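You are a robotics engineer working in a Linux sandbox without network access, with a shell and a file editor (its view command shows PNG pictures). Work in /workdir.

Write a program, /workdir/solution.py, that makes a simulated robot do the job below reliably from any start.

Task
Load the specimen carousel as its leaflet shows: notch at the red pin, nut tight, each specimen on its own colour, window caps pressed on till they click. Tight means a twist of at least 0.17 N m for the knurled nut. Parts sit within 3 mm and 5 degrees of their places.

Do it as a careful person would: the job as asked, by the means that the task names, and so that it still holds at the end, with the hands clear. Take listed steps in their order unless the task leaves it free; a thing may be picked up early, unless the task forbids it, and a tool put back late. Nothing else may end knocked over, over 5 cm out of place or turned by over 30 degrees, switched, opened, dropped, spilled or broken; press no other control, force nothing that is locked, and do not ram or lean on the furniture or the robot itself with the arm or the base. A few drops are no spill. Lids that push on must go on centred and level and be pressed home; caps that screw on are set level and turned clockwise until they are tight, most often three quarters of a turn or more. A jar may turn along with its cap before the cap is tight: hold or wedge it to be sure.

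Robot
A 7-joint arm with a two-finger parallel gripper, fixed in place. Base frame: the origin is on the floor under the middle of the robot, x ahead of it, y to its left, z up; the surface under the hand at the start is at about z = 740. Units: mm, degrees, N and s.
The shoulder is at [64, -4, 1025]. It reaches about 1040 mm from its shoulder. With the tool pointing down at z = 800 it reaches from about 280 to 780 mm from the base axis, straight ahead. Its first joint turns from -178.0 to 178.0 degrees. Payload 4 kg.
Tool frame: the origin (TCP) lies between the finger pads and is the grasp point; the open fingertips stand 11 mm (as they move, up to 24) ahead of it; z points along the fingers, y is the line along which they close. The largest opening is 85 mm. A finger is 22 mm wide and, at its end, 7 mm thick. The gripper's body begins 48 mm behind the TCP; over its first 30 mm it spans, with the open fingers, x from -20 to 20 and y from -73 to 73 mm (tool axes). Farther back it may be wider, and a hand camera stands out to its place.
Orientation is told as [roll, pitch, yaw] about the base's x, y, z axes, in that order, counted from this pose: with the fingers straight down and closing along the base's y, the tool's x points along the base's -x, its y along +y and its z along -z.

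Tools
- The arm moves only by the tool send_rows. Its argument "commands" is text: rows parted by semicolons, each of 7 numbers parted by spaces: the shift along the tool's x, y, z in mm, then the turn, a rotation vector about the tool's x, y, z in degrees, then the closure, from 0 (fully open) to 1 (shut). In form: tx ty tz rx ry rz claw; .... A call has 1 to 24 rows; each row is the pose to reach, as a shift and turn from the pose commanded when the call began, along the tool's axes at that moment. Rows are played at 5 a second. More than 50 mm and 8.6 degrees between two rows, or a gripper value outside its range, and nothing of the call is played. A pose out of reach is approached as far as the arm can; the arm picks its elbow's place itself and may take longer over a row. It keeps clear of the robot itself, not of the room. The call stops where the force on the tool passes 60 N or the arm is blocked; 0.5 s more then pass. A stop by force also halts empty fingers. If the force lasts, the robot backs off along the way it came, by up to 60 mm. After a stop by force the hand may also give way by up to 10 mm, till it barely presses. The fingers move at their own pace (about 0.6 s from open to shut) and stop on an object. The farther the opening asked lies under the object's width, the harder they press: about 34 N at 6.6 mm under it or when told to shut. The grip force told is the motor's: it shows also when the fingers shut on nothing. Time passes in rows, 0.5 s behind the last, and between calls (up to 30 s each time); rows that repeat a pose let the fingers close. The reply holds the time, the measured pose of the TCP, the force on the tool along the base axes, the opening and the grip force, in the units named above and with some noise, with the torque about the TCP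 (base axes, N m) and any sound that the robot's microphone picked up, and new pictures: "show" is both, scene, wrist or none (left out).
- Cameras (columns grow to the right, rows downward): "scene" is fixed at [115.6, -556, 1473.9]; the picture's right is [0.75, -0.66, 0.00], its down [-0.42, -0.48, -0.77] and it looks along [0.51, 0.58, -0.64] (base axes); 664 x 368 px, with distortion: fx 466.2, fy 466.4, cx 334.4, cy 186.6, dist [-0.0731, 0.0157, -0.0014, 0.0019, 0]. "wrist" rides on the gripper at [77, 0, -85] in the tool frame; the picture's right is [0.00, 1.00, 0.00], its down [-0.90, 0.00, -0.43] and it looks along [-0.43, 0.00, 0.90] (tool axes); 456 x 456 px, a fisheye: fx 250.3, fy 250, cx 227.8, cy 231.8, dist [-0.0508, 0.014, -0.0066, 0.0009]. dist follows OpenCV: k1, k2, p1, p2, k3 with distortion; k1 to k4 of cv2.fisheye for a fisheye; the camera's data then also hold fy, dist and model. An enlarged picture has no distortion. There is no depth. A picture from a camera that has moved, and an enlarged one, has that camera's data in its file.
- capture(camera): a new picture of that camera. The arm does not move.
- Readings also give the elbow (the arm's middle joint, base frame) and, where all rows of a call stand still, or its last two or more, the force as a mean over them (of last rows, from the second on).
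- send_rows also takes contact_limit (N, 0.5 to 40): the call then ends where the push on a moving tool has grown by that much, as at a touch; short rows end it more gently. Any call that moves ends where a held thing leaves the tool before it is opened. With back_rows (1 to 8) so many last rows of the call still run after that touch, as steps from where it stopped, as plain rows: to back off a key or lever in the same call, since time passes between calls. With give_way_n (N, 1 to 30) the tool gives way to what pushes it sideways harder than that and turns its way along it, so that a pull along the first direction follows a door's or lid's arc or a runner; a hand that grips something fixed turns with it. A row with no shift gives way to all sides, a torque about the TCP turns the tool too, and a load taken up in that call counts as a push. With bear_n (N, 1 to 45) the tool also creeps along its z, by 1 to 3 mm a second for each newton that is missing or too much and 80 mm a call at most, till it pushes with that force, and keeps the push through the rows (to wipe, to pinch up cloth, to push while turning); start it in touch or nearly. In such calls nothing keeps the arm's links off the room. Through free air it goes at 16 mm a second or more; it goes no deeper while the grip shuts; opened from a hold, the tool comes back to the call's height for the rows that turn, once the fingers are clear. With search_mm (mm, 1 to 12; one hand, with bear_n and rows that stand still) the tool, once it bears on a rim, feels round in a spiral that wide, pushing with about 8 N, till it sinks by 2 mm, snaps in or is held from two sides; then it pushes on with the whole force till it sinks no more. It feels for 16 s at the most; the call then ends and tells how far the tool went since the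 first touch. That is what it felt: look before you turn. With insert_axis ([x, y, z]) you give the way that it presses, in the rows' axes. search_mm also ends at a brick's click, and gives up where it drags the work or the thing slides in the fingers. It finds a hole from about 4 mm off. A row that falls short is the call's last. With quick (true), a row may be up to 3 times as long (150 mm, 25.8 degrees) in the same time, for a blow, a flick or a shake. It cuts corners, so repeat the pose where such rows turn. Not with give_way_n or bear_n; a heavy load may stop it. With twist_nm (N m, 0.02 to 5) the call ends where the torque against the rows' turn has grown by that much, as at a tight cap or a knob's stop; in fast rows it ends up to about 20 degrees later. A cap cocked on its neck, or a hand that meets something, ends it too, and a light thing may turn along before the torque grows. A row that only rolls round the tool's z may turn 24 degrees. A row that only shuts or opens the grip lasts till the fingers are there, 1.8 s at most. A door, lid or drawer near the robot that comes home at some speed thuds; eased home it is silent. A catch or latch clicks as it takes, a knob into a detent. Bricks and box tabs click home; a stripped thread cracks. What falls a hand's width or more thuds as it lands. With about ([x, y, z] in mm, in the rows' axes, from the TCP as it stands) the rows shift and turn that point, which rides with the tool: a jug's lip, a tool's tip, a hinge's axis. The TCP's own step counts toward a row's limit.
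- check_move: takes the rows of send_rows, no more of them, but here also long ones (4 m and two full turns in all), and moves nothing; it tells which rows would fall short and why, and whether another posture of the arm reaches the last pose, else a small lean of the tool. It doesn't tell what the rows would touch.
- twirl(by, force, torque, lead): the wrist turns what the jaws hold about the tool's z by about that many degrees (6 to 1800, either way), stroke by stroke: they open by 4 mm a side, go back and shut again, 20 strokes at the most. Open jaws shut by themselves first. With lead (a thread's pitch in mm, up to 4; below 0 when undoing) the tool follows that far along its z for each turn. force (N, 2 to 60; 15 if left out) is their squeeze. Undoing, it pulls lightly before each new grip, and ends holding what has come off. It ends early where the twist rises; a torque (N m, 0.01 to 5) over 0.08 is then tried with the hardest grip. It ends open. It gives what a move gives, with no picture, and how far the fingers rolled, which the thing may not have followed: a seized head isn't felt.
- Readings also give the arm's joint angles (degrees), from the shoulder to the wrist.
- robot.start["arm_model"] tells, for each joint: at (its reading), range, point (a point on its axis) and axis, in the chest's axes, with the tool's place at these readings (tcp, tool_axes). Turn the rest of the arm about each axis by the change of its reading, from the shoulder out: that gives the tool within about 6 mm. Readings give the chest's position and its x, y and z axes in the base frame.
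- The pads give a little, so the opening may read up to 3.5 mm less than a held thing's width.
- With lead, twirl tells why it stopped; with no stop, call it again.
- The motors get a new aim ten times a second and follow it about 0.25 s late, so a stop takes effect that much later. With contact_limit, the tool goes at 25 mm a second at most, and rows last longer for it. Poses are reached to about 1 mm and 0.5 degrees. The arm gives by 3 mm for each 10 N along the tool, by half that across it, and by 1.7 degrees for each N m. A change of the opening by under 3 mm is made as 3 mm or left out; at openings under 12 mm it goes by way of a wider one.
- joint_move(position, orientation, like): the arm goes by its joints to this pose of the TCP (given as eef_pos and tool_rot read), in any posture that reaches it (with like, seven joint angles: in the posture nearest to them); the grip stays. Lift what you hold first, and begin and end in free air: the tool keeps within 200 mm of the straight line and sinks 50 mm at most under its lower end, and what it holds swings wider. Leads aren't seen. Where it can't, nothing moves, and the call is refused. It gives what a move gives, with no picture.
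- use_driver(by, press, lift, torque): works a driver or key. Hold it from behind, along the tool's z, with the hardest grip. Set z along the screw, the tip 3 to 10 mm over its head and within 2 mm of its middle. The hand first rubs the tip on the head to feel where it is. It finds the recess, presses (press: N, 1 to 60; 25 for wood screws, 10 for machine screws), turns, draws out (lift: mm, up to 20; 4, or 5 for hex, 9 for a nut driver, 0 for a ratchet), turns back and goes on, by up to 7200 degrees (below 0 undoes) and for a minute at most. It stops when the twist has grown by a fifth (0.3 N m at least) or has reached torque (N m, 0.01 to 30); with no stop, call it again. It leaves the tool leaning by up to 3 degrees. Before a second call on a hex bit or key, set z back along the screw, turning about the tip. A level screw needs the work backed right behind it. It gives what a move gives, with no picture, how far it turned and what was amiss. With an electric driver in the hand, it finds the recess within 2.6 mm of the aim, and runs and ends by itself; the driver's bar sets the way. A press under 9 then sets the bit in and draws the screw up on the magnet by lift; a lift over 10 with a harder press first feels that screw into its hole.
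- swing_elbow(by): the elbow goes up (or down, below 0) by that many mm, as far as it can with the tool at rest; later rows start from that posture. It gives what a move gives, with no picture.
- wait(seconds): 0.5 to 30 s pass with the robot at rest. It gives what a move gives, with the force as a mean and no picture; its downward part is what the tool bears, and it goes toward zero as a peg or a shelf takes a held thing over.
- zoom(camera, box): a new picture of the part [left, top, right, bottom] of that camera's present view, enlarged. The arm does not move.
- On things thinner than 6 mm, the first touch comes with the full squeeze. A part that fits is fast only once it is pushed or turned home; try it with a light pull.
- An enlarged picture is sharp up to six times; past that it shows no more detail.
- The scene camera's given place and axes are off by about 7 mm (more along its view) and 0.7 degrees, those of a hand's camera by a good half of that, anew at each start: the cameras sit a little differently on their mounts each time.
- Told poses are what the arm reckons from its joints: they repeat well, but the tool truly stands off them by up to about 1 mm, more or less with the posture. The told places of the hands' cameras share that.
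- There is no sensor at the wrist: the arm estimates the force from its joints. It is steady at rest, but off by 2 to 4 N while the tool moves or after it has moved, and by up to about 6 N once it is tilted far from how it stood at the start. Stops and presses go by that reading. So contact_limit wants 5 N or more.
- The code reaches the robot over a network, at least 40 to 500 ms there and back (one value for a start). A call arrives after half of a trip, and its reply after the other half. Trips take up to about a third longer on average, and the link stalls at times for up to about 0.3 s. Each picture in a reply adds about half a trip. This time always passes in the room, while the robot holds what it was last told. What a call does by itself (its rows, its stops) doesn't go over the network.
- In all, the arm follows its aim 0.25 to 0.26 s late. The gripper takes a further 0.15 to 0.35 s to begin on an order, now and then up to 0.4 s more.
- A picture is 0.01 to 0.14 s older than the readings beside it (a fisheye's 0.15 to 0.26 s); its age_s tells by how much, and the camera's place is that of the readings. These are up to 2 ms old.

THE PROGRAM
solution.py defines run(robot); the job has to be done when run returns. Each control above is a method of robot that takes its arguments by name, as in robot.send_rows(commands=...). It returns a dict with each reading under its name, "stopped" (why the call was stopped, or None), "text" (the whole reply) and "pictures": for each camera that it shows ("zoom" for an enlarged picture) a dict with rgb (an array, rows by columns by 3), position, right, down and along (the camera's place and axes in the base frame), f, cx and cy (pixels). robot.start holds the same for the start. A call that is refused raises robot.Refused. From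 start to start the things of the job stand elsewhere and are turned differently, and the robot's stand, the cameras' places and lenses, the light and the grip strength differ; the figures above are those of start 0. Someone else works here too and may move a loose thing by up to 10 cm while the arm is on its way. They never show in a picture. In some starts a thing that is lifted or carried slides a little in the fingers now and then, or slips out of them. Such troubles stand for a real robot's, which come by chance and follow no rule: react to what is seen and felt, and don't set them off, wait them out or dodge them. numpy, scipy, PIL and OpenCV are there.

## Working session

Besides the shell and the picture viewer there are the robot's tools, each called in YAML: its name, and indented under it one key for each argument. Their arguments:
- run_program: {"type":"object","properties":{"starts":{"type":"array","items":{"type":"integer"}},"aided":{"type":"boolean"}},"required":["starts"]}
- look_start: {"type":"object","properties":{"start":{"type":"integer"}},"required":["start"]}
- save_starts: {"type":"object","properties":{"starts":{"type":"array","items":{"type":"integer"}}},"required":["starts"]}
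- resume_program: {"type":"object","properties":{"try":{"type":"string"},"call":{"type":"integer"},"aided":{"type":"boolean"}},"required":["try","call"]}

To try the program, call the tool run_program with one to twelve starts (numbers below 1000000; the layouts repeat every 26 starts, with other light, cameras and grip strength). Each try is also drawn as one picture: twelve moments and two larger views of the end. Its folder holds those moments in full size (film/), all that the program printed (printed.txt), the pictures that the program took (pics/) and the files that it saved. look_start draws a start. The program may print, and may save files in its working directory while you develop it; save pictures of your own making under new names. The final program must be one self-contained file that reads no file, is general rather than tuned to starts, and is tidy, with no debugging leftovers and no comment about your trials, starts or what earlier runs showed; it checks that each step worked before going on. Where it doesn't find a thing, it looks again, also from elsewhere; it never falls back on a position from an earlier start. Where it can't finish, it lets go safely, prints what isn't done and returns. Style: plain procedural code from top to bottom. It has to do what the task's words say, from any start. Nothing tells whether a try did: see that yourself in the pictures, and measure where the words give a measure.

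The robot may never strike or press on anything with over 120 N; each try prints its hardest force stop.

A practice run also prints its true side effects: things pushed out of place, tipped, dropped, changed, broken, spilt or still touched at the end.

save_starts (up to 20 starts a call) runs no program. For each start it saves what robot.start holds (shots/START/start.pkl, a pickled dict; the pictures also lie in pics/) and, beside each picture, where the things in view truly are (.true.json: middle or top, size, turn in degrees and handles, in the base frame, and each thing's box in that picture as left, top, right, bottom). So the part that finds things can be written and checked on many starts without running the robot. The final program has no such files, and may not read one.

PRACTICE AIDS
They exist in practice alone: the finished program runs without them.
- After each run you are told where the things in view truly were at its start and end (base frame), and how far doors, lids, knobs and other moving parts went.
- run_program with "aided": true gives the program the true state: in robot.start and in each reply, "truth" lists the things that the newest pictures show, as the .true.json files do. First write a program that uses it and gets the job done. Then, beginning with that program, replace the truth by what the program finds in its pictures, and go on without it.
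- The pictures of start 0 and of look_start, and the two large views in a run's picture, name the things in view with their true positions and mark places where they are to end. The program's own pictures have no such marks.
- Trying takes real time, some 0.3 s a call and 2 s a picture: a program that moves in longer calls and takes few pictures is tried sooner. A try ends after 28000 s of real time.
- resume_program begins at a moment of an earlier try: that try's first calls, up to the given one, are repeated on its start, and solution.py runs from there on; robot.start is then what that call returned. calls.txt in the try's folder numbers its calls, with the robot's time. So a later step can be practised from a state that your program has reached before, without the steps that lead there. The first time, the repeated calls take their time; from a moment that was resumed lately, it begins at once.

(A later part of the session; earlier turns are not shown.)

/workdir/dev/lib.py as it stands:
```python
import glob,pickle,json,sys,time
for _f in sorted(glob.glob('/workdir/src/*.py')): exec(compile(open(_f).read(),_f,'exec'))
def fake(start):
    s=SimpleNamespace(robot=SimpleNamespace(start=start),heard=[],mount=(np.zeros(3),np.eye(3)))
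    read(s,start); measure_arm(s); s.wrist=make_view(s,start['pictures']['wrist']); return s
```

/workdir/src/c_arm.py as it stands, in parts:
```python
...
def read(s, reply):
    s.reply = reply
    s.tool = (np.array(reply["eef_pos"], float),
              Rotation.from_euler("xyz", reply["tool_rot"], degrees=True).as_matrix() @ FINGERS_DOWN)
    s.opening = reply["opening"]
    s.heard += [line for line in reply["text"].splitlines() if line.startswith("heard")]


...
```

```bash
cd /workdir; ls -l --time-style=full-iso runs/008_*/log.pkl | awk '{print $7,$9}'
python3 - <<'E'
exec(open('/workdir/dev/lib.py').read())
rows=[]
for k in (0,3,6,9):
    D=pickle.load(open(f'runs/008_start{k}/log.pkl','rb'))
    rows.append(np.hstack([cv2.resize(v.rgb,(250,250),interpolation=cv2.INTER_AREA) for t,v,_ in D['log'] if t=='survey']))
cv2.imwrite('pics/m.png',np.vstack(rows)[:,:,::-1])
E
```

```text
15:43:19.578957149 runs/008_start0/log.pkl
15:43:31.230957706 runs/008_start1/log.pkl
15:43:39.466958100 runs/008_start12/log.pkl
15:43:19.294957136 runs/008_start3/log.pkl
15:43:26.514957481 runs/008_start5/log.pkl
15:43:12.674956819 runs/008_start6/log.pkl
15:43:37.222957993 runs/008_start7/log.pkl
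15:43:27.478957527 runs/008_start9/log.pkl
```

View /workdir/pics/m.png

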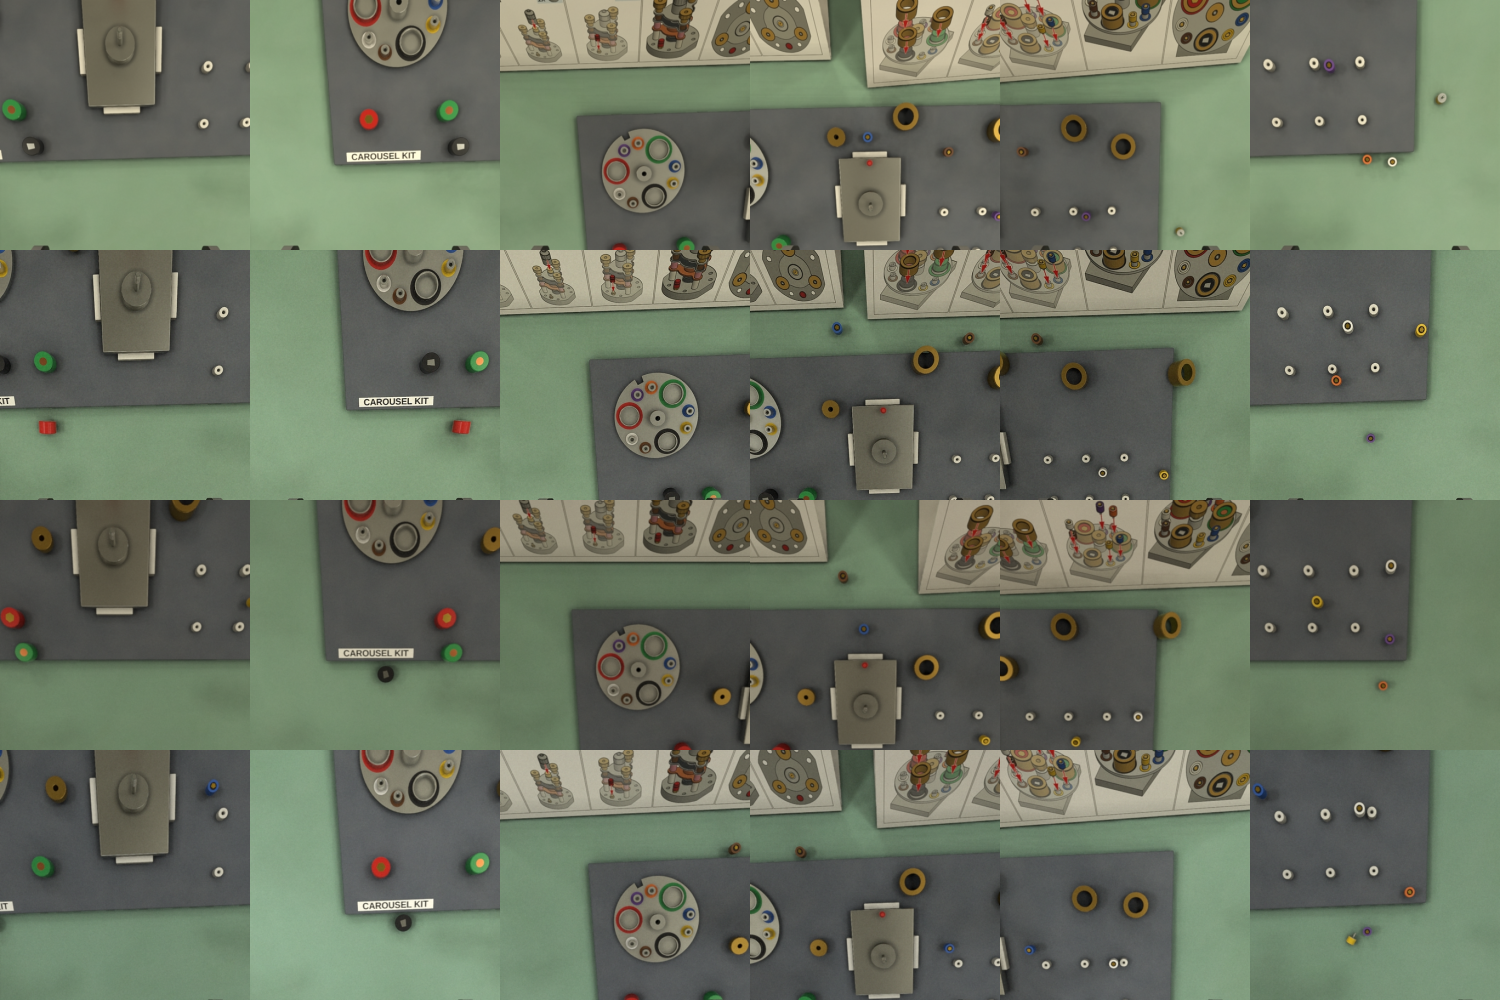

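```bash
cd /workdir; ls; wc -l src/* dev/*
```

```text
dev
pics
runs
shots
solution.py
src
start0
   80 src/a_head.py
  132 src/c_arm.py
   89 src/d_cam.py
   57 dev/base0.py
    3 dev/build.py
   24 dev/e1.py
   29 dev/e2.py
   19 dev/e3.py
   41 dev/e4.py
   42 dev/e5.py
   12 dev/g.pkl
   57 dev/g2.pkl
    5 dev/lib.py
  106 dev/meas.py
   32 dev/meas2.py
   10 dev/mont.py
   16 dev/rect0.py
   20 dev/side.py
   11 dev/t_board.py
  785 total
```

```bash
cd /workdir; cat src/a_head.py src/c_arm.py src/d_cam.py; cat dev/build.py dev/lib.py dev/mont.py
```

```text
"""Load the specimen carousel: plate, nut, three mounts, three window caps, six stubs.

Units are mm, degrees and N. A pose is a pair (point, rotation matrix) in the base frame.
A part's own frame has its origin at the middle of its foot and z along its axis, upright.
"""
from types import SimpleNamespace

import cv2
import numpy as np
from scipy.optimize import linear_sum_assignment
from scipy.spatial.transform import Rotation

UP = np.array([0.0, 0.0, 1.0])
FINGERS_DOWN = np.diag([-1.0, 1.0, -1.0])
CAMERA_AT = np.array([77.0, 0.0, -85.0])
CAMERA_AXES = np.array([[0.0, 1.0, 0.0], [-0.903, 0.0, -0.43], [-0.43, 0.0, 0.903]]).T
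TABLE_Z = 740.0
BOARD_HALF = np.array([135.0, 310.0])
BOARD_THICK = 12.0


# ---------------------------------------------------------------- geometry

def turn(vector):
    return Rotation.from_rotvec(vector, degrees=True).as_matrix()


def turn_of(matrix):
    return Rotation.from_matrix(matrix).as_rotvec(degrees=True)


def yaw(angle):
    return turn([0.0, 0.0, angle])


def bearing(vector):
    return np.degrees(np.arctan2(vector[1], vector[0]))


def wrap(angle):
    return (angle + 180.0) % 360.0 - 180.0


def unit(vector):
    return vector / np.linalg.norm(vector, axis=-1, keepdims=True)


def angle_between(a, b):
    return np.degrees(np.arccos(np.clip(a @ b, -1.0, 1.0)))


def polar(radius, angle):
    return radius * np.cos(np.radians(angle)), radius * np.sin(np.radians(angle))


def outward(pose, points):
    """Points of a pose's own frame in the frame that the pose is given in."""
    return np.asarray(points, float) @ pose[1].T + pose[0]


def inward(pose, points):
    return (np.asarray(points, float) - pose[0]) @ pose[1]


def chain(a, b):
    return outward(a, b[0]), a[1] @ b[1]


def inverse(pose):
    return -pose[0] @ pose[1], pose[1].T


def raised(pose, by):
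    return pose[0] + by * UP, pose[1]


def tool_axes(heading, lean=0.0):
    """Tool with its camera toward `heading` and its fingers leaning that way by `lean`."""
    return yaw(heading + 180.0) @ turn([0.0, lean, 0.0]) @ FINGERS_DOWN


# ---------------------------------------------------------------- arm

def read(s, reply):
    s.reply = reply
    s.tool = (np.array(reply["eef_pos"], float),
              Rotation.from_euler("xyz", reply["tool_rot"], degrees=True).as_matrix() @ FINGERS_DOWN)
    s.opening = reply["opening"]
    s.heard += [line for line in reply["text"].splitlines() if line.startswith("heard")]


def measure_arm(s):
    """Shoulder point and link lengths, from the arm's model."""
    model = s.robot.start["arm_model"]
    points = np.array(model["point"])
    s.shoulder = np.array(s.robot.start["chest position"]) + [*points[0, :2], points[1, 2]]
    s.upper_arm = np.linalg.norm(points[3] - points[1])
    s.forearm = np.linalg.norm(points[5] - points[3])
    s.hand = np.linalg.norm(model["tcp"] - points[5])
    s.reach = s.upper_arm + s.forearm - 9.0


def wrist_offset(s, pose):
    return pose[0] - s.hand * pose[1][:, 2] - s.shoulder


def posture(s, pose):
    """Joint angles that reach a pose with the elbow up, or None beyond the arm's length."""
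    wrist = wrist_offset(s, pose)
    length = np.linalg.norm(wrist)
    if not 290.0 < length < s.reach:
        return None
    hinge = unit(np.cross(UP, wrist))
    rise = np.degrees(np.arccos((s.upper_arm ** 2 + length ** 2 - s.forearm ** 2) / (2 * s.upper_arm * length)))
    upper = turn(-rise * hinge) @ wrist / length
    fore = unit(wrist - s.upper_arm * upper)
    along, closing = pose[1][:, 2], -pose[1][:, 1]
    bend = angle_between(fore, along)
    knuckle = unit(np.cross(fore, along) + 1e-6 * hinge)
    if knuckle @ hinge < -0.3:
        bend, knuckle = -bend, -knuckle
    twist = -np.degrees(np.arctan2(np.cross(hinge, knuckle) @ fore, hinge @ knuckle))
    roll = -np.degrees(np.arctan2(np.cross(knuckle, closing) @ along, knuckle @ closing))
    return np.array([bearing(wrist), angle_between(upper, UP), 0.0, angle_between(upper, fore), twist, bend, roll])


def strain(s, pose):
    """0 for an easy posture, growing toward the joints' ends; infinite out of reach."""
    joints = posture(s, pose)
    if joints is None or joints[3] > 135 or abs(joints[5]) > 108 or abs(joints[6]) > 150:
        return np.inf
    return (max(0.0, abs(joints[6]) - 100) / 40 + max(0.0, abs(joints[4]) - 60) / 40
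            + max(0.0, 25 - abs(joints[5])) / 25 + max(0.0, 28 - joints[3]) / 15)


def within_reach(s, pose):
    """The pose, drawn level toward the robot as far as the arm's length demands."""
    wrist = wrist_offset(s, pose)
    level = np.array([*wrist[:2], 0.0])
    over = np.linalg.norm(level) - np.sqrt(max((s.reach - 0.5) ** 2 - wrist[2] ** 2, 1.0))
    return pose[0] - max(0.0, over) * unit(level), pose[1]


def lean_and_heading(s, pose):
    """Split a tool's turn into a lean and a heading that never wraps through the wrist's end stop."""
    side = np.cross(-UP, pose[1][:, 2])
    lean = side / max(np.linalg.norm(side), 1e-9) * angle_between(-UP, pose[1][:, 2])
    ahead = bearing(wrist_offset(s, pose))
    return lean, ahead + wrap(bearing(turn(-lean) @ pose[1][:, 0]) - ahead)


def between(s, a, b, step=40.0):
    """Poses from a (left out) to b, close enough to each other to be rows."""
    (lean_a, heading_a), (lean_b, heading_b) = lean_and_heading(s, a), lean_and_heading(s, b)
    swing = np.linalg.norm(lean_b - lean_a) + abs(heading_b - heading_a)
    count = int(max(np.linalg.norm(b[0] - a[0]) / step, swing / 8.2)) + 1
    return [(a[0] + k * (b[0] - a[0]),
             turn(lean_a + k * (lean_b - lean_a)) @ tool_axes(heading_a + k * (heading_b - heading_a)))
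            for k in np.arange(1, count + 1) / count]


def play(s, poses, **options):
    """Send the poses as rows. False if a call was stopped."""
    for first in range(0, len(poses), 24):
        batch = poses[first:first + 24]
        steps = [chain(inverse(s.aim), pose) for pose in batch]
        rows = [" ".join(f"{v:.3f}" for v in [*shift, *turn_of(axes), s.claw]) for shift, axes in steps]
        read(s, s.robot.send_rows(commands="; ".join(rows), **options))
        s.aim = batch[-1]
        if s.reply["stopped"]:
            s.aim = s.tool
            return False
        if first + 24 < len(poses) and not is_at(s, s.aim, 6.0):
            s.aim = s.tool
            return False
    return True


def is_at(s, pose, slack):
    return (np.linalg.norm(s.tool[0] - pose[0]) < slack
            and np.linalg.norm(turn_of(s.tool[1].T @ pose[1])) < slack)


def glide(s, poses):
    """Move through free air. True if the tool arrived."""
    done = play(s, poses + poses[-1:])
    if not is_at(s, s.aim, 1.2):
        s.aim = s.tool
    return done and is_at(s, poses[-1], 4.0)


def set_opening(s, width):
    s.claw = float(np.clip(1.0 - width / 85.0, 0.0, 1.0))


def move_fingers(s, width):
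    set_opening(s, width)
    play(s, [s.aim, s.aim])


def swing_to(s, pose):
    """Go by the joints, which also unwinds the wrist and sets the elbow upright."""
    joints = posture(s, pose)
    orientation = Rotation.from_matrix(pose[1] @ FINGERS_DOWN).as_euler("xyz", degrees=True)
    like = {} if joints is None else {"like": joints.round(1).tolist()}
    try:
        read(s, s.robot.joint_move(position=pose[0].tolist(), orientation=orientation.tolist(), **like))
    except s.robot.Refused:
        return False
    s.aim = s.tool
    return is_at(s, pose, 6.0)


# ---------------------------------------------------------------- cameras

def make_view(s, picture, on_hand=True):
    axes = Rotation.from_matrix(np.array([picture["right"], picture["down"], picture["along"]]).T).as_matrix()
    return SimpleNamespace(
        rgb=picture["rgb"], told=(np.array(picture["position"], float), axes), on_hand=on_hand,
        f=np.array([picture["f"], picture.get("fy", picture["f"])]), centre=np.array([picture["cx"], picture["cy"]]),
        model=picture.get("model"), dist=picture.get("dist"), tool=s.tool, opening=s.opening)


def eye(s, view):
    """The camera's pose, with the hand camera's mounting error taken out."""
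    return chain(view.told, s.mount) if view.on_hand else view.told


def to_pixels(view, local):
    depth = np.maximum(local[..., 2:], 1e-3)
    flat = local[..., :2] / depth
    r = np.linalg.norm(flat, axis=-1, keepdims=True) + 1e-9
    if view.model == "fisheye":
        t = np.arctan(r)
        flat = flat / r * t * np.polyval([*view.dist[::-1], 1.0], t * t)
    elif view.model:
        flat = flat * np.polyval([view.dist[1], view.dist[0], 1.0], np.minimum(r * r, 1.5))
    return flat * view.f + view.centre


def project(s, view, points):
    return to_pixels(view, inward(eye(s, view), points))


def sample(image, pixels):
    """Interpolated values of an image at an (n, m, 2) array of pixels; 0 outside."""
    return cv2.remap(image, np.clip(pixels, -9, 3e4).astype(np.float32), None, cv2.INTER_LINEAR)


def zoom_box(s, middle, half):
    size = np.array(s.wrist.rgb.shape[1::-1])
    middle = np.clip(middle, half, size - half)
    box = [int(v) for v in (*(middle - half), *(middle + half))]
    return make_view(s, s.robot.zoom(camera="wrist", box=box)["pictures"]["zoom"])


def look(s, point, radius):
    """An enlarged hand camera picture of a ball round a point."""
    local = inward(chain(s.tool, (CAMERA_AT, CAMERA_AXES)), point)
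    half = int(np.clip(s.wrist.f[0] * radius / np.linalg.norm(local), 38, 150))
    return zoom_box(s, to_pixels(s.wrist, local), half)


def viewpoint(s, point, heading, lean, distance):
    """Tool pose that shows a point just clear of the fingertips."""
    axes = tool_axes(heading, lean)
    return within_reach(s, (point - axes @ (CAMERA_AT + distance * np.array([-0.45, 0.0, 0.893])), axes))


def flatten(s, view, frame, xs, ys, z=0.0):
    """The picture laid onto a level plane of a frame, with x along rows and y along columns."""
    grid = np.stack([*np.meshgrid(xs, ys, indexing="ij"), np.full((len(xs), len(ys)), z)], -1)
    return sample(view.rgb, project(s, view, outward(frame, grid)))


def rough_board(s, views):
    """Match the dark board and the coloured table round it. Gives (score, pose)."""
    step = 5.0
    xs, ys = np.arange(-700, 1300, step), np.arange(-1200, 1200, step)
    dark, green = np.zeros((2, len(xs), len(ys)), np.float32)
    for view in views:
        flat = flatten(s, view, (np.zeros(3), np.eye(3)), xs, ys, TABLE_Z + BOARD_THICK).astype(np.float32)
        tint = flat[..., 1] / (flat[..., 0] + flat[..., 2] + 1) * 2
        grey = np.ptp(flat, axis=2) < 0.25 * flat.max(axis=2)
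        green = np.maximum(green, tint > 1.16)
        dark = np.maximum(dark, grey & (tint < 1.1) & (flat[..., 1] > 35) & (flat[..., 1] < 135))
    evidence = (dark - green).astype(np.float32)
    offsets = np.stack(np.meshgrid(*[np.arange(-400, 401, step)] * 2, indexing="ij"), -1)
    best = (-np.inf, None)
    for angle in np.arange(-90, 90, 1.5):
        outside = (np.abs(offsets @ yaw(angle)[:2, :2]) - BOARD_HALF).max(axis=2)
        inner, rim = outside < 0, (outside >= 0) & (outside < 30)
        template = (inner / inner.sum() - rim / rim.sum()).astype(np.float32) / 2
        scores = cv2.matchTemplate(evidence, template, cv2.TM_CCORR)
        i, j = np.unravel_index(scores.argmax(), scores.shape)
        if scores[i, j] > best[0]:
            middle = np.array([xs[i] + 400, ys[j] + 400, TABLE_Z + BOARD_THICK])
            facing = angle if abs(wrap(angle - bearing(middle))) < 90 else wrap(angle + 180)
            best = (scores[i, j], (middle, yaw(facing)))
    return best

import sys,glob
parts=sorted(glob.glob('/workdir/src/*.py'))
open('/workdir/solution.py','w').write(''.join(open(f).read() for f in parts+sys.argv[1:]))
import glob,pickle,json,sys,time
for _f in sorted(glob.glob('/workdir/src/*.py')): exec(compile(open(_f).read(),_f,'exec'))
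def fake(start):
    s=SimpleNamespace(robot=SimpleNamespace(start=start),heard=[],mount=(np.zeros(3),np.eye(3)))
    read(s,start); measure_arm(s); s.wrist=make_view(s,start['pictures']['wrist']); return s
import sys,cv2,numpy as np
out,cols,size=sys.argv[1],int(sys.argv[2]),int(sys.argv[3])
ims=[]
for f in sys.argv[4:]:
    im=cv2.imread(f); s=size/max(im.shape[:2]); im=cv2.resize(im,None,fx=s,fy=s,interpolation=cv2.INTER_AREA if s<1 else cv2.INTER_CUBIC)
    cv2.putText(im,f.split('/')[-1][:-4],(3,14),0,0.45,(0,255,255),1); ims.append(im)
H=max(i.shape[0] for i in ims); W=max(i.shape[1] for i in ims)
ims=[cv2.copyMakeBorder(i,0,H-i.shape[0],0,W-i.shape[1],0) for i in ims]
while len(ims)%cols: ims.append(ims[0]*0)
cv2.imwrite(out,np.vstack([np.hstack(ims[i:i+cols]) for i in range(0,len(ims),cols)]))
```

```bash
cd /workdir; cat dev/e5.py dev/meas.py dev/meas2.py dev/e4.py dev/base0.py
```

```text
import pickle
def run(robot):
    s=SimpleNamespace(robot=robot,heard=[],mount=(np.zeros(3),np.eye(3)),claw=0.0)
    read(s,robot.start); s.aim=s.tool; measure_arm(s); s.wrist=make_view(s,robot.start['pictures']['wrist'])
    log=[]; truth={}
    oz=robot.zoom
    def note(tag,v,t=None): log.append((tag,v,t))
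    class Rb:
        start=robot.start; Refused=robot.Refused
        def __getattr__(self,k):
            f=getattr(robot,k)
            def g(**kw):
                r=f(**kw)
                for t in r.get("truth") or []: truth[(t['name'],tuple(t['centre']))]=t
                return r
            return g
    s.robot=Rb()
    sc,board=rough_board(s,[make_view(s,robot.start['pictures']['scene'],False)])
    ahead=bearing(board[1][:,0]); axes=tool_axes(ahead,10)
    print(swing_to(s,(outward(board,[-200,0,270]),axes)),s.reply["t"],s.reply["joint angles"])
    for x,y in((-130,0),(-130,250),(70,250),(70,0),(70,-250),(-130,-250)):
        pose=within_reach(s,(outward(board,[x,y,330])-axes@CAMERA_AT,axes))
        ok=glide(s,between(s,s.aim,pose)); print(ok,s.reply["t"],s.reply["joint angles"])
        note("survey",zoom_box(s,np.array([228,160]),105))
    T=[t for t in truth.values() if t['name']=='carousel plate'][0]
    a=T['yaw']+65; o=np.array(T['centre'])-yaw(a)@[52,215,10]; true_board=(o,yaw(a))
    for h,l in((-90,0),(0,25),(90,0)):
        P=outward(true_board,[0,0,25]); ok=glide(s,between(s,s.aim,viewpoint(s,P,a+h,l,200))); print(ok,s.reply["t"],s.reply["joint angles"])
        note("stand",look(s,P,85))
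    things=sorted([t for t in truth.values() if t['name'] not in('loading stand','carousel kit board')],key=lambda t:-inward(true_board,t['centre'])[1])
    for i,t in enumerate(things):
        P=np.array(t['centre']); far=np.linalg.norm(P[:2]-s.shoulder[:2])
        hs=[(0,20)] if far>690 else [((-60,0,60)[i%3],0)]
        if t['tilt']>5: hs=[(0,15),(90,0),(-90,0)]
        for h,l in hs:
            pose=viewpoint(s,P,a+h,l,165 if t['name']!='carousel plate' else 190)
            up=lambda q:(np.array([*q[0][:2],max(q[0][2],850)]),q[1])
            ok=glide(s,between(s,s.aim,up(s.aim))+between(s,up(s.aim),within_reach(s,up(pose)))+between(s,within_reach(s,up(pose)),pose))
            note("part",look(s,P,32 if t['name']!='carousel plate' else 72),t)
            if not ok: print("not ok",t,s.reply["text"])
    print(s.reply["t"])
    pickle.dump(dict(log=log,board=board,true_board=true_board,truth=list(truth.values())),open("log.pkl","wb"))
import pickle,numpy as np,cv2,sys,json,glob
from scipy.spatial.transform import Rotation as Rot
from scipy.optimize import least_squares
def rv(v): return Rot.from_rotvec(np.radians(v)).as_matrix()
def mk(pic):
    R=Rot.from_matrix(np.array([pic["right"],pic["down"],pic["along"]]).T).as_matrix()
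    return dict(R=R,C=np.array(pic["position"]),f=pic["f"],c=np.array([pic["cx"],pic["cy"]]),img=cv2.GaussianBlur(pic["rgb"].astype(np.float32),(0,0),0.8),rgb=pic["rgb"])
def cam(v,g):
    return v["R"]@rv([g['rx'],g['ry'],g['rz']]), v["C"]+v["R"]@[g['tx'],g['ty'],g['tz']]
def proj(v,g,P):
    R,C=cam(v,g); c=(P-C)@R
    return c[:,:2]/c[:,2:]*v["f"]+v["c"]+g['pp']
def feats(tubes,lines,eye,n=40):
    P,T,I=[],[],[]
    a=np.arange(n)*2*np.pi/n; ring=np.c_[np.cos(a),np.sin(a),0*a]; tan=np.c_[-np.sin(a),np.cos(a),0*a]
    for k,(x,y,r,b,z0,z1) in enumerate(tubes):
        for j,(rad,z) in enumerate(((r,z1),(r,z0),(b,z1),(b,z0))):
            if rad==0 or (j%2 and z0==z1): continue
            P.append(ring*rad+[x,y,z]);T.append(tan);I+=[k*10+j]*n
        if z1!=z0:
            d=eye[:2]-[x,y]; al=np.arctan2(d[1],d[0]); be=np.arccos(min(1,r/np.hypot(*d)))
            for s in (1,-1):
                zz=np.linspace(z0,z1,14)[1:-1]
                P.append(np.c_[0*zz+x+r*np.cos(al+s*be),0*zz+y+r*np.sin(al+s*be),zz]);T.append(np.tile([0,0,1.],(12,1)));I+=[k*10+4]*12
    for k,(p,q) in enumerate(lines):
        p,q=np.array(p,float),np.array(q,float); t=np.linspace(.1,.9,16)[:,None]
        P.append(p+(q-p)*t);T.append(np.tile((q-p)/np.linalg.norm(q-p),(16,1)));I+=[1000+k]*16
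    return np.vstack(P),np.vstack(T),np.array(I)
def visible(P,eye,tubes):
    d=eye-P; d/=np.linalg.norm(d,axis=1)[:,None]
    Q=P[:,None]+d[:,None]*np.r_[0.5:6:0.5,6:60:1.5][None,:,None]
    ok=np.ones(len(P),bool)
    for x,y,r,b,z0,z1 in tubes:
        rr=np.hypot(Q[...,0]-x,Q[...,1]-y)
        ok&=~((rr<r-.1)&(rr>b+.1*(b>0)-1e-9)&(Q[...,2]>z0)&(Q[...,2]<z1)).any(1)
    return ok
def search(img,u,n,w,thr=4):
    s=np.arange(-w-1,w+1.01,0.5); q=(u[:,None]+n[:,None]*s[None,:,None]).astype(np.float32)
    pr=cv2.remap(img,q[...,0],q[...,1],cv2.INTER_CUBIC,borderMode=cv2.BORDER_REPLICATE)
    g=np.linalg.norm(pr[:,2:]-pr[:,:-2],axis=2); s=s[1:-1]
    pk=(g[:,1:-1]>g[:,:-2])&(g[:,1:-1]>=g[:,2:])
    sc=np.where(pk,g[:,1:-1]*np.exp(-(s[1:-1]/w)**2*1.0),0); k=sc.argmax(1)+1; i=np.arange(len(u))
    a,b,c=g[i,k-1],g[i,k],g[i,k+1]
    off=s[k]+0.25*(a-c)/np.minimum(a-2*b+c,-1e-6)
    ins=(u>3).all(1)&(u<np.array(img.shape[1::-1])-4).all(1)
    return off,(sc.max(1)>thr)&ins
def solve(items,g,free,ws,prior={}):
    for w in ws:
        A=[]
        for v,fn in items:
            R,t,tubes,lines=fn(g); eye=R.T@(cam(v,g)[1]-t)
            P,T,I=feats(tubes,lines,eye); ok=visible(P,eye,tubes)
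            u=proj(v,g,P@R.T+t); d=proj(v,g,(P+T*.1)@R.T+t)-u; d/=np.linalg.norm(d,axis=1)[:,None]; n=np.c_[-d[:,1],d[:,0]]
            off,good=search(v["img"],u,n,w); ok&=good
            A.append((v,fn,ok,u+n*off[:,None],n,I))
        def res(x):
            h=dict(g); h.update(zip(free,x)); out=[]
            for v,fn,ok,e,n,I in A:
                R,t,tubes,lines=fn(h); P,_,_=feats(tubes,lines,R.T@(cam(v,h)[1]-t))
                out.append(((proj(v,h,P@R.T+t)-e)*n).sum(1)[ok])
            out.append([(h[k]-m)/s for k,(m,s) in prior.items()])
            return np.concatenate(out)
        o=least_squares(res,[g[k] for k in free],loss='cauchy',f_scale=max(0.3,w/6),diff_step=None,max_nfev=8,x_scale='jac')
        g.update(zip(free,o.x))
    print('median px',np.median(np.abs(o.fun)).round(3),len(o.fun))
    return A
def draw(items,g,out,cols=4,size=380):
    ims=[]
    for v,fn in items:
        R,t,tubes,lines=fn(g); eye=R.T@(cam(v,g)[1]-t); P,T,I=feats(tubes,lines,eye); ok=visible(P,eye,tubes)
        s=size/456; im=cv2.resize(v["rgb"],None,fx=s,fy=s,interpolation=cv2.INTER_CUBIC)[:,:,::-1].copy()
        for x,y in np.round((proj(v,g,P@R.T+t)[ok]+.5)*s-.5).astype(int):
            if 0<=x<im.shape[1] and 0<=y<im.shape[0]: im[y,x]=(255,255,0)
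        ims.append(im)
    while len(ims)%cols: ims.append(ims[0]*0)
    cv2.imwrite(out,np.vstack([np.hstack(ims[i:i+cols]) for i in range(0,len(ims),cols)]))
def pol(r,a): return r*np.cos(np.radians(a)),r*np.sin(np.radians(a))
def holders(g):
    return rv([0,0,g['byaw']]),np.array([g['bx'],g['by'],g['bz']]),[(x,y,g['hr'],g['hb'],0,g['hh']) for x in(g['hx0'],g['hx0']+70) for y in(g['hy0'],g['hy0']-60,g['hy0']-120)],[]
def plate(g):
    z=g['pt']
    tubes=[(0,0,g['pr'],0,0,z),(0,0,g['hubr'],g['hubb'],z,g['hubz'])]
    for a in (60,180,300): tubes+=[(*pol(g['WR'],a),g['wpr'],0,z,z),(*pol(g['WR'],a),g['wr'],g['wb'],z,g['wz'])]
    for a in (15,-15,105,135,225,255):
        a0=round(a/120)*120; a=a0+np.sign(a-a0)*g['SA']
        tubes+=[(*pol(g['SR'],a),g['spr'],0,z,z),(*pol(g['SR'],a),g['sr'],g['sb'],z,g['sz'])]
    w,d=g['nw'],g['nd']
    return rv([0,0,g['pyaw']]),np.array([g['px'],g['py'],g['pz']]),tubes,[((d,w,z),(61,w,z)),((d,-w,z),(61,-w,z)),((d,-w,z),(d,w,z))]
def stand(g):
    z=g['st']; a,b=g['sa'],g['sb2']
    tubes=[(0,0,g['bor'],0,z,g['boz']),(0,0,g['spr2'],0,g['boz'],g['spz']),(g['pinx'],0,g['pinr'],0,z,g['pinz'])]
    return rv([0,0,g['syaw']]),np.array([g['sx'],g['sy'],752]),tubes,[((-a,-b,z),(a,-b,z)),((-a,b,z),(a,b,z)),((-a,-b,z),(-a,b,z)),((a,-b,z),(a,b,z))]
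if __name__=="__main__":
    L=pickle.load(open('runs/005_start0/log.pkl','rb'))
    V={t:[mk(e[1]) for e in L if e[0]==t] for t in('plate','stand','hold')}
    g=dict(rx=0,ry=0,rz=0,tx=0,ty=0,tz=0,pp=0,bx=652,by=50,bz=752,byaw=0,hr=5.5,hb=2,hh=8,hx0=-90,hy0=-115,
      px=704,py=265,pz=752,pyaw=25,pt=4,pr=62,hubr=11,hubb=3.3,hubz=21,WR=40,wpr=19.5,wr=14.8,wb=13,wz=9,SA=15,SR=46,spr=9,sr=5.5,sb=2,sz=12,nw=5,nd=53,
      sx=652,sy=50,syaw=0,st=12,sa=65,sb2=45,bor=18,boz=28,spr2=3,spz=59,pinx=59,pinr=4,pinz=40)
    cp=['rx','ry','rz','tx','ty','tz']
    H=[(v,holders) for v in V['hold']]; Pl=[(v,plate) for v in V['plate']]; St=[(v,stand) for v in V['stand']]
    for ang in (0,):
        solve(H+Pl,g,['tx','ty','tz'],[25,18,12])
    solve(H+Pl,g,cp+['bx','by','byaw','px','py','pyaw'],[10,8,5,3])
    print({k:round(float(g[k]),2) for k in cp+['bx','by','byaw','px','py','pyaw']})
    pickle.dump(g,open('dev/g.pkl','wb'))
    draw(H[:4]+Pl+St[:4],g,'pics/m.png')
exec(open('dev/meas.py').read().split('if __name__')[0])
L=pickle.load(open('runs/005_start0/log.pkl','rb'))
V={t:[mk(e[1]) for e in L if e[0]==t] for t in('plate','stand','hold')}
g=pickle.load(open('dev/g.pkl','rb'))
def plate(g):
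    z=g['pt']
    tubes=[(0,0,g['pr'],0,0,z),(0,0,g['hubr'],g['hubb'],z,g['hubz'])]
    for a in (60,180,300): tubes+=[(*pol(g['WR'],a),g['wpr'],0,z,z),(*pol(g['WR'],a),g['wr'],g['wb'],z,g['wz'])]
    for k in range(6):
        c=pol(g['SR%d'%k],g['SA%d'%k]); tubes+=[(*c,g['spr'],0,z,z),(*c,g['sr'],g['sb'],z,g['sz'])]
    w,d=g['nw'],g['nd']
    return rv([0,0,g['pyaw']]),np.array([g['px'],g['py'],g['pz']]),tubes,[((d,w,z),(61,w,z)),((d,-w,z),(61,-w,z)),((d,-w,z),(d,w,z))]
for k,a in enumerate((15,-15,105,135,225,255)): g['SA%d'%k]=a; g['SR%d'%k]=43 if k<2 else 47
cp=['rx','ry','rz','tx','ty','tz']
H=[(v,holders) for v in V['hold']]; Pl=[(v,plate) for v in V['plate']]; St=[(v,stand) for v in V['stand']]
def show(keys): print({k:round(float(g[k]),2) for k in keys})
sk=['SA%d'%k for k in range(6)]+['SR%d'%k for k in range(6)]
pk=['px','py','pyaw','pt','hubr','hubb','hubz','WR','wpr','wr','wb','wz','spr','sr','sb','sz','nw','nd','pr']
solve(Pl,g,sk,[6,4]); solve(Pl,g,sk+pk,[4,3]); show(sk+pk)
hk=['bx','by','byaw','hr','hb','hh']
tk=['sx','sy','syaw','st','sa','sb2','bor','boz','spr2','spz','pinx','pinr','pinz']
solve(St,g,tk,[8,5,3]);show(tk)
solve(H,g,hk,[4,3]);show(hk)
solve(H+Pl+St,g,cp+hk+['px','py','pyaw','pt','hubz','wz','sz','sx','sy','syaw','st','boz','spz'],[3,2.5])
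show(cp+hk+['px','py','pyaw','pt','hubz','wz','sz','sx','sy','syaw','st','boz','spz'])
solve(Pl,g,sk+pk,[2.5,2]); show(sk+pk)
solve(St,g,tk,[3,2]);show(tk)
for nm,it,ks in(('pl',Pl,['px','py','pz']),('h',H,['bx','by','bz']),('st',St,['sx','sy'])):
  for i in it:
    h=dict(g); solve([i],h,ks,[3,2]); print(nm,[round(h[k]-g[k],2) for k in ks])
pickle.dump(g,open('dev/g2.pkl','wb'))
draw(Pl[:3]+St[:3],g,'pics/m.png',3,500)
def go(p,R=None,**k):
    r=move(p,R,**k); print("   go",np.round(S["p"]-p,2),r["force"],r["opening"],r["finger_force"],r["stopped"]); return r
def tip(w): return 24-57.15+np.sqrt(57.15**2-(w/2-5.7)**2)
def pick(tag,c,ztip,w,R,wide=16):
    z=ztip+tip(w)
    go([*c,860],R,claw=1-(w+wide)/85); go([*c,z+25]); zoom(tag+"_pre",[*c,ztip],45)
    go([*c,z+8],step=10); go([*c,z],step=4)
    r=move(S["p"],claw=1.0,hold=2); print(tag,"grip",brief(r))
    go([*c,z+15],step=8); go([*c,860]); zoom(tag+"_held",S["p"]+[0,0,-20],40)
def put(tag,c,ztip,w,R,gap,force,search=None,half=45):
    z=ztip+tip(w)
    go([*c,860],R); go([*c,z+gap+15]);go([*c,z+gap+6],step=5); zoom(tag+"_over",S["p"]+[0,0,-28],half)
    go([*c,z+gap+2],step=2)
    r=go([*c,z-3],step=2,contact_limit=6); print(tag,"touch",brief(r))
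    kw=dict(search_mm=search) if search else {}
    r=move(S["p"],hold=6,bear_n=force,**kw); print(tag,"bear",S["p"]-[*c,z],brief(r))
def letgo(tag,w,wide=8):
    r=move(S["p"],claw=1-(w+wide)/85,hold=2); print(tag,"open",brief(r))
    go(S["p"]+[0,0,25],step=10); zoom(tag+"_done",S["p"]+[0,0,-45],50); go([*S["p"][:2],860])
def run(robot):
    init(robot)
    move([500,200,1000],ori(-90,0))
    sp=np.array([652.0,49.24])
    at=lambda r,a: sp+r*np.array([np.cos(np.radians(a+.25)),np.sin(np.radians(a+.25))])
    pick("plate",(703.95,264.25),752+11,22,ori(-90+25,0),12)
    put("plate",sp,752+28+11,22,ori(-90,0),31,10,half=70); letgo("plate",22)
    pick("nut",(746,95.3),752+7,24,ori(-90,0))
    put("nut",sp,752+49+7,24,ori(-90,0),10,6)
    for k in range(3):
        r=note(robot.twirl(by=1800,force=15,torque=0.25,lead=1.0)); print("twirl",brief(r),extra(r))
        if "twist" in r["text"] or "tight" in r["text"]: break
    letgo("nut",24)
    pick("mount",(577,304.3),752+8,25,ori(-90,0))
    put("mount",at(40,60),752+33+8,25,ori(-120,0),6,10); letgo("mount",25)
    pick("cap",(727,-205.7),752+8,33,ori(-120,0))
    put("cap",at(40,60),752+33+8,33,ori(-120,0),18,35); letgo("cap",33)
    pick("stub",(723,-62.7),752+10,12.7,ori(-90,0))
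    put("stub",at(47.9,135),752+33+10,12.7,ori(-135,0),8,10); letgo("stub",12.7,6)
    zoom("end",[*sp,790],80)
    print([t for t in S["log"][-1][-1]])
    save()
import numpy as np, cv2, pickle
from scipy.spatial.transform import Rotation as Rot
R0=np.diag([-1.,1.,-1.])
S={}
def rv(v): return Rot.from_rotvec(np.radians(v)).as_matrix()
def ori(yaw=0,tilt=0):
    return rv([0,0,yaw])@rv([0,-tilt,0])@R0
def pose(r):
    return np.array(r["eef_pos"],float), Rot.from_euler("xyz",r["tool_rot"],degrees=True).as_matrix()@R0
def note(r):
    S["r"]=r; S["p"],S["R"]=pose(r)
    return r
def init(robot):
    S["robot"]=robot; note(robot.start); S["claw"]=0.0; S["log"]=[]
def brief(r): return f't={r["t"]} p={r["eef_pos"]} rot={r["tool_rot"]} F={r["force"]} T={r["ft_torque"]} open={r["opening"]} ff={r["finger_force"]} q={r["joint angles"]} stop={r["stopped"]}'
def extra(r):
    keys=("t:","eef_pos","tool_rot","force:","ft_torque","opening","finger_force","joint angles","elbow","chest","joints allow","mean force")
    return " | ".join(l for l in r["text"].split("\n") if not l.startswith(keys))
def move(p,R=None,claw=None,step=40,turn=8,hold=1,**kw):
    p=np.array(p,float); R=S["R"] if R is None else R
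    if claw is not None: S["claw"]=claw
    p0,Ra=S["p"],S["R"]
    w=Rot.from_matrix(Ra.T@R).as_rotvec(degrees=True)
    n=int(max(1,np.ceil(np.linalg.norm(p-p0)/step),np.ceil(np.linalg.norm(w)/turn)))
    path=[(p0+(p-p0)*k/n,Ra@rv(w*k/n)) for k in range(1,n+1)]+[(p,R)]*hold
    while path:
        part,path=path[:20],path[20:]
        rows=[]
        for q,Q in part:
            rows.append(" ".join(f"{v:.3f}" for v in [*(S["R"].T@(q-S["p"])),*Rot.from_matrix(S["R"].T@Q).as_rotvec(degrees=True),S["claw"]]))
        r=note(S["robot"].send_rows(commands="; ".join(rows),**kw))
        if extra(r): print("  >>",extra(r))
        if r["stopped"] or np.linalg.norm(S["p"]-part[-1][0])>8: break
    return r
def project(pic,P):
    P=np.atleast_2d(P)-pic["position"]
    c=P@np.array([pic["right"],pic["down"],pic["along"]]).T
    x,y=c[:,0]/c[:,2],c[:,1]/c[:,2]
    if pic.get("model")=="fisheye":
        rr=np.hypot(c[:,0],c[:,1])+1e-9; th=np.arctan2(rr,c[:,2]); k=pic["dist"]
        d=th*(1+k[0]*th**2+k[1]*th**4+k[2]*th**6+k[3]*th**8); x,y=c[:,0]/rr*d,c[:,1]/rr*d
    return np.c_[pic["f"]*x+pic["cx"],pic.get("fy",pic["f"])*y+pic["cy"]]
def snap(tag,cam="wrist"):
    r=S["robot"].capture(camera=cam); p=r["pictures"][cam]; S["full"]=p
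    S["log"].append((tag,p,S["r"]["eef_pos"],S["r"]["tool_rot"],S["r"]["joint angles"],S["r"]["opening"],r.get("truth"))); return p
def zoom(tag,P,half,cam="wrist"):
    if cam=="wrist":
        v=dict(S["robot"].start["pictures"]["wrist"]); v["position"]=S["p"]+S["R"]@np.array([77,0,-85.])
        v["right"],v["down"],v["along"]=S["R"]@[0,1,0],S["R"]@[-.903,0,-.43],S["R"]@[-.43,0,.903]
    else: v=S["robot"].start["pictures"]["scene"]
    u=project(v,P)[0]; H,W=v["rgb"].shape[:2]
    u=np.clip(u,half,[W-half,H-half])
    box=[int(u[0]-half),int(u[1]-half),int(u[0]+half),int(u[1]+half)]
    r=S["robot"].zoom(camera=cam,box=box); p=r["pictures"]["zoom"]; p["box"]=box
    S["log"].append((tag,p,S["r"]["eef_pos"],S["r"]["tool_rot"],S["r"]["joint angles"],S["r"]["opening"],r.get("truth")))
    return p
def save(): pickle.dump(S["log"],open("log.pkl","wb"))
```

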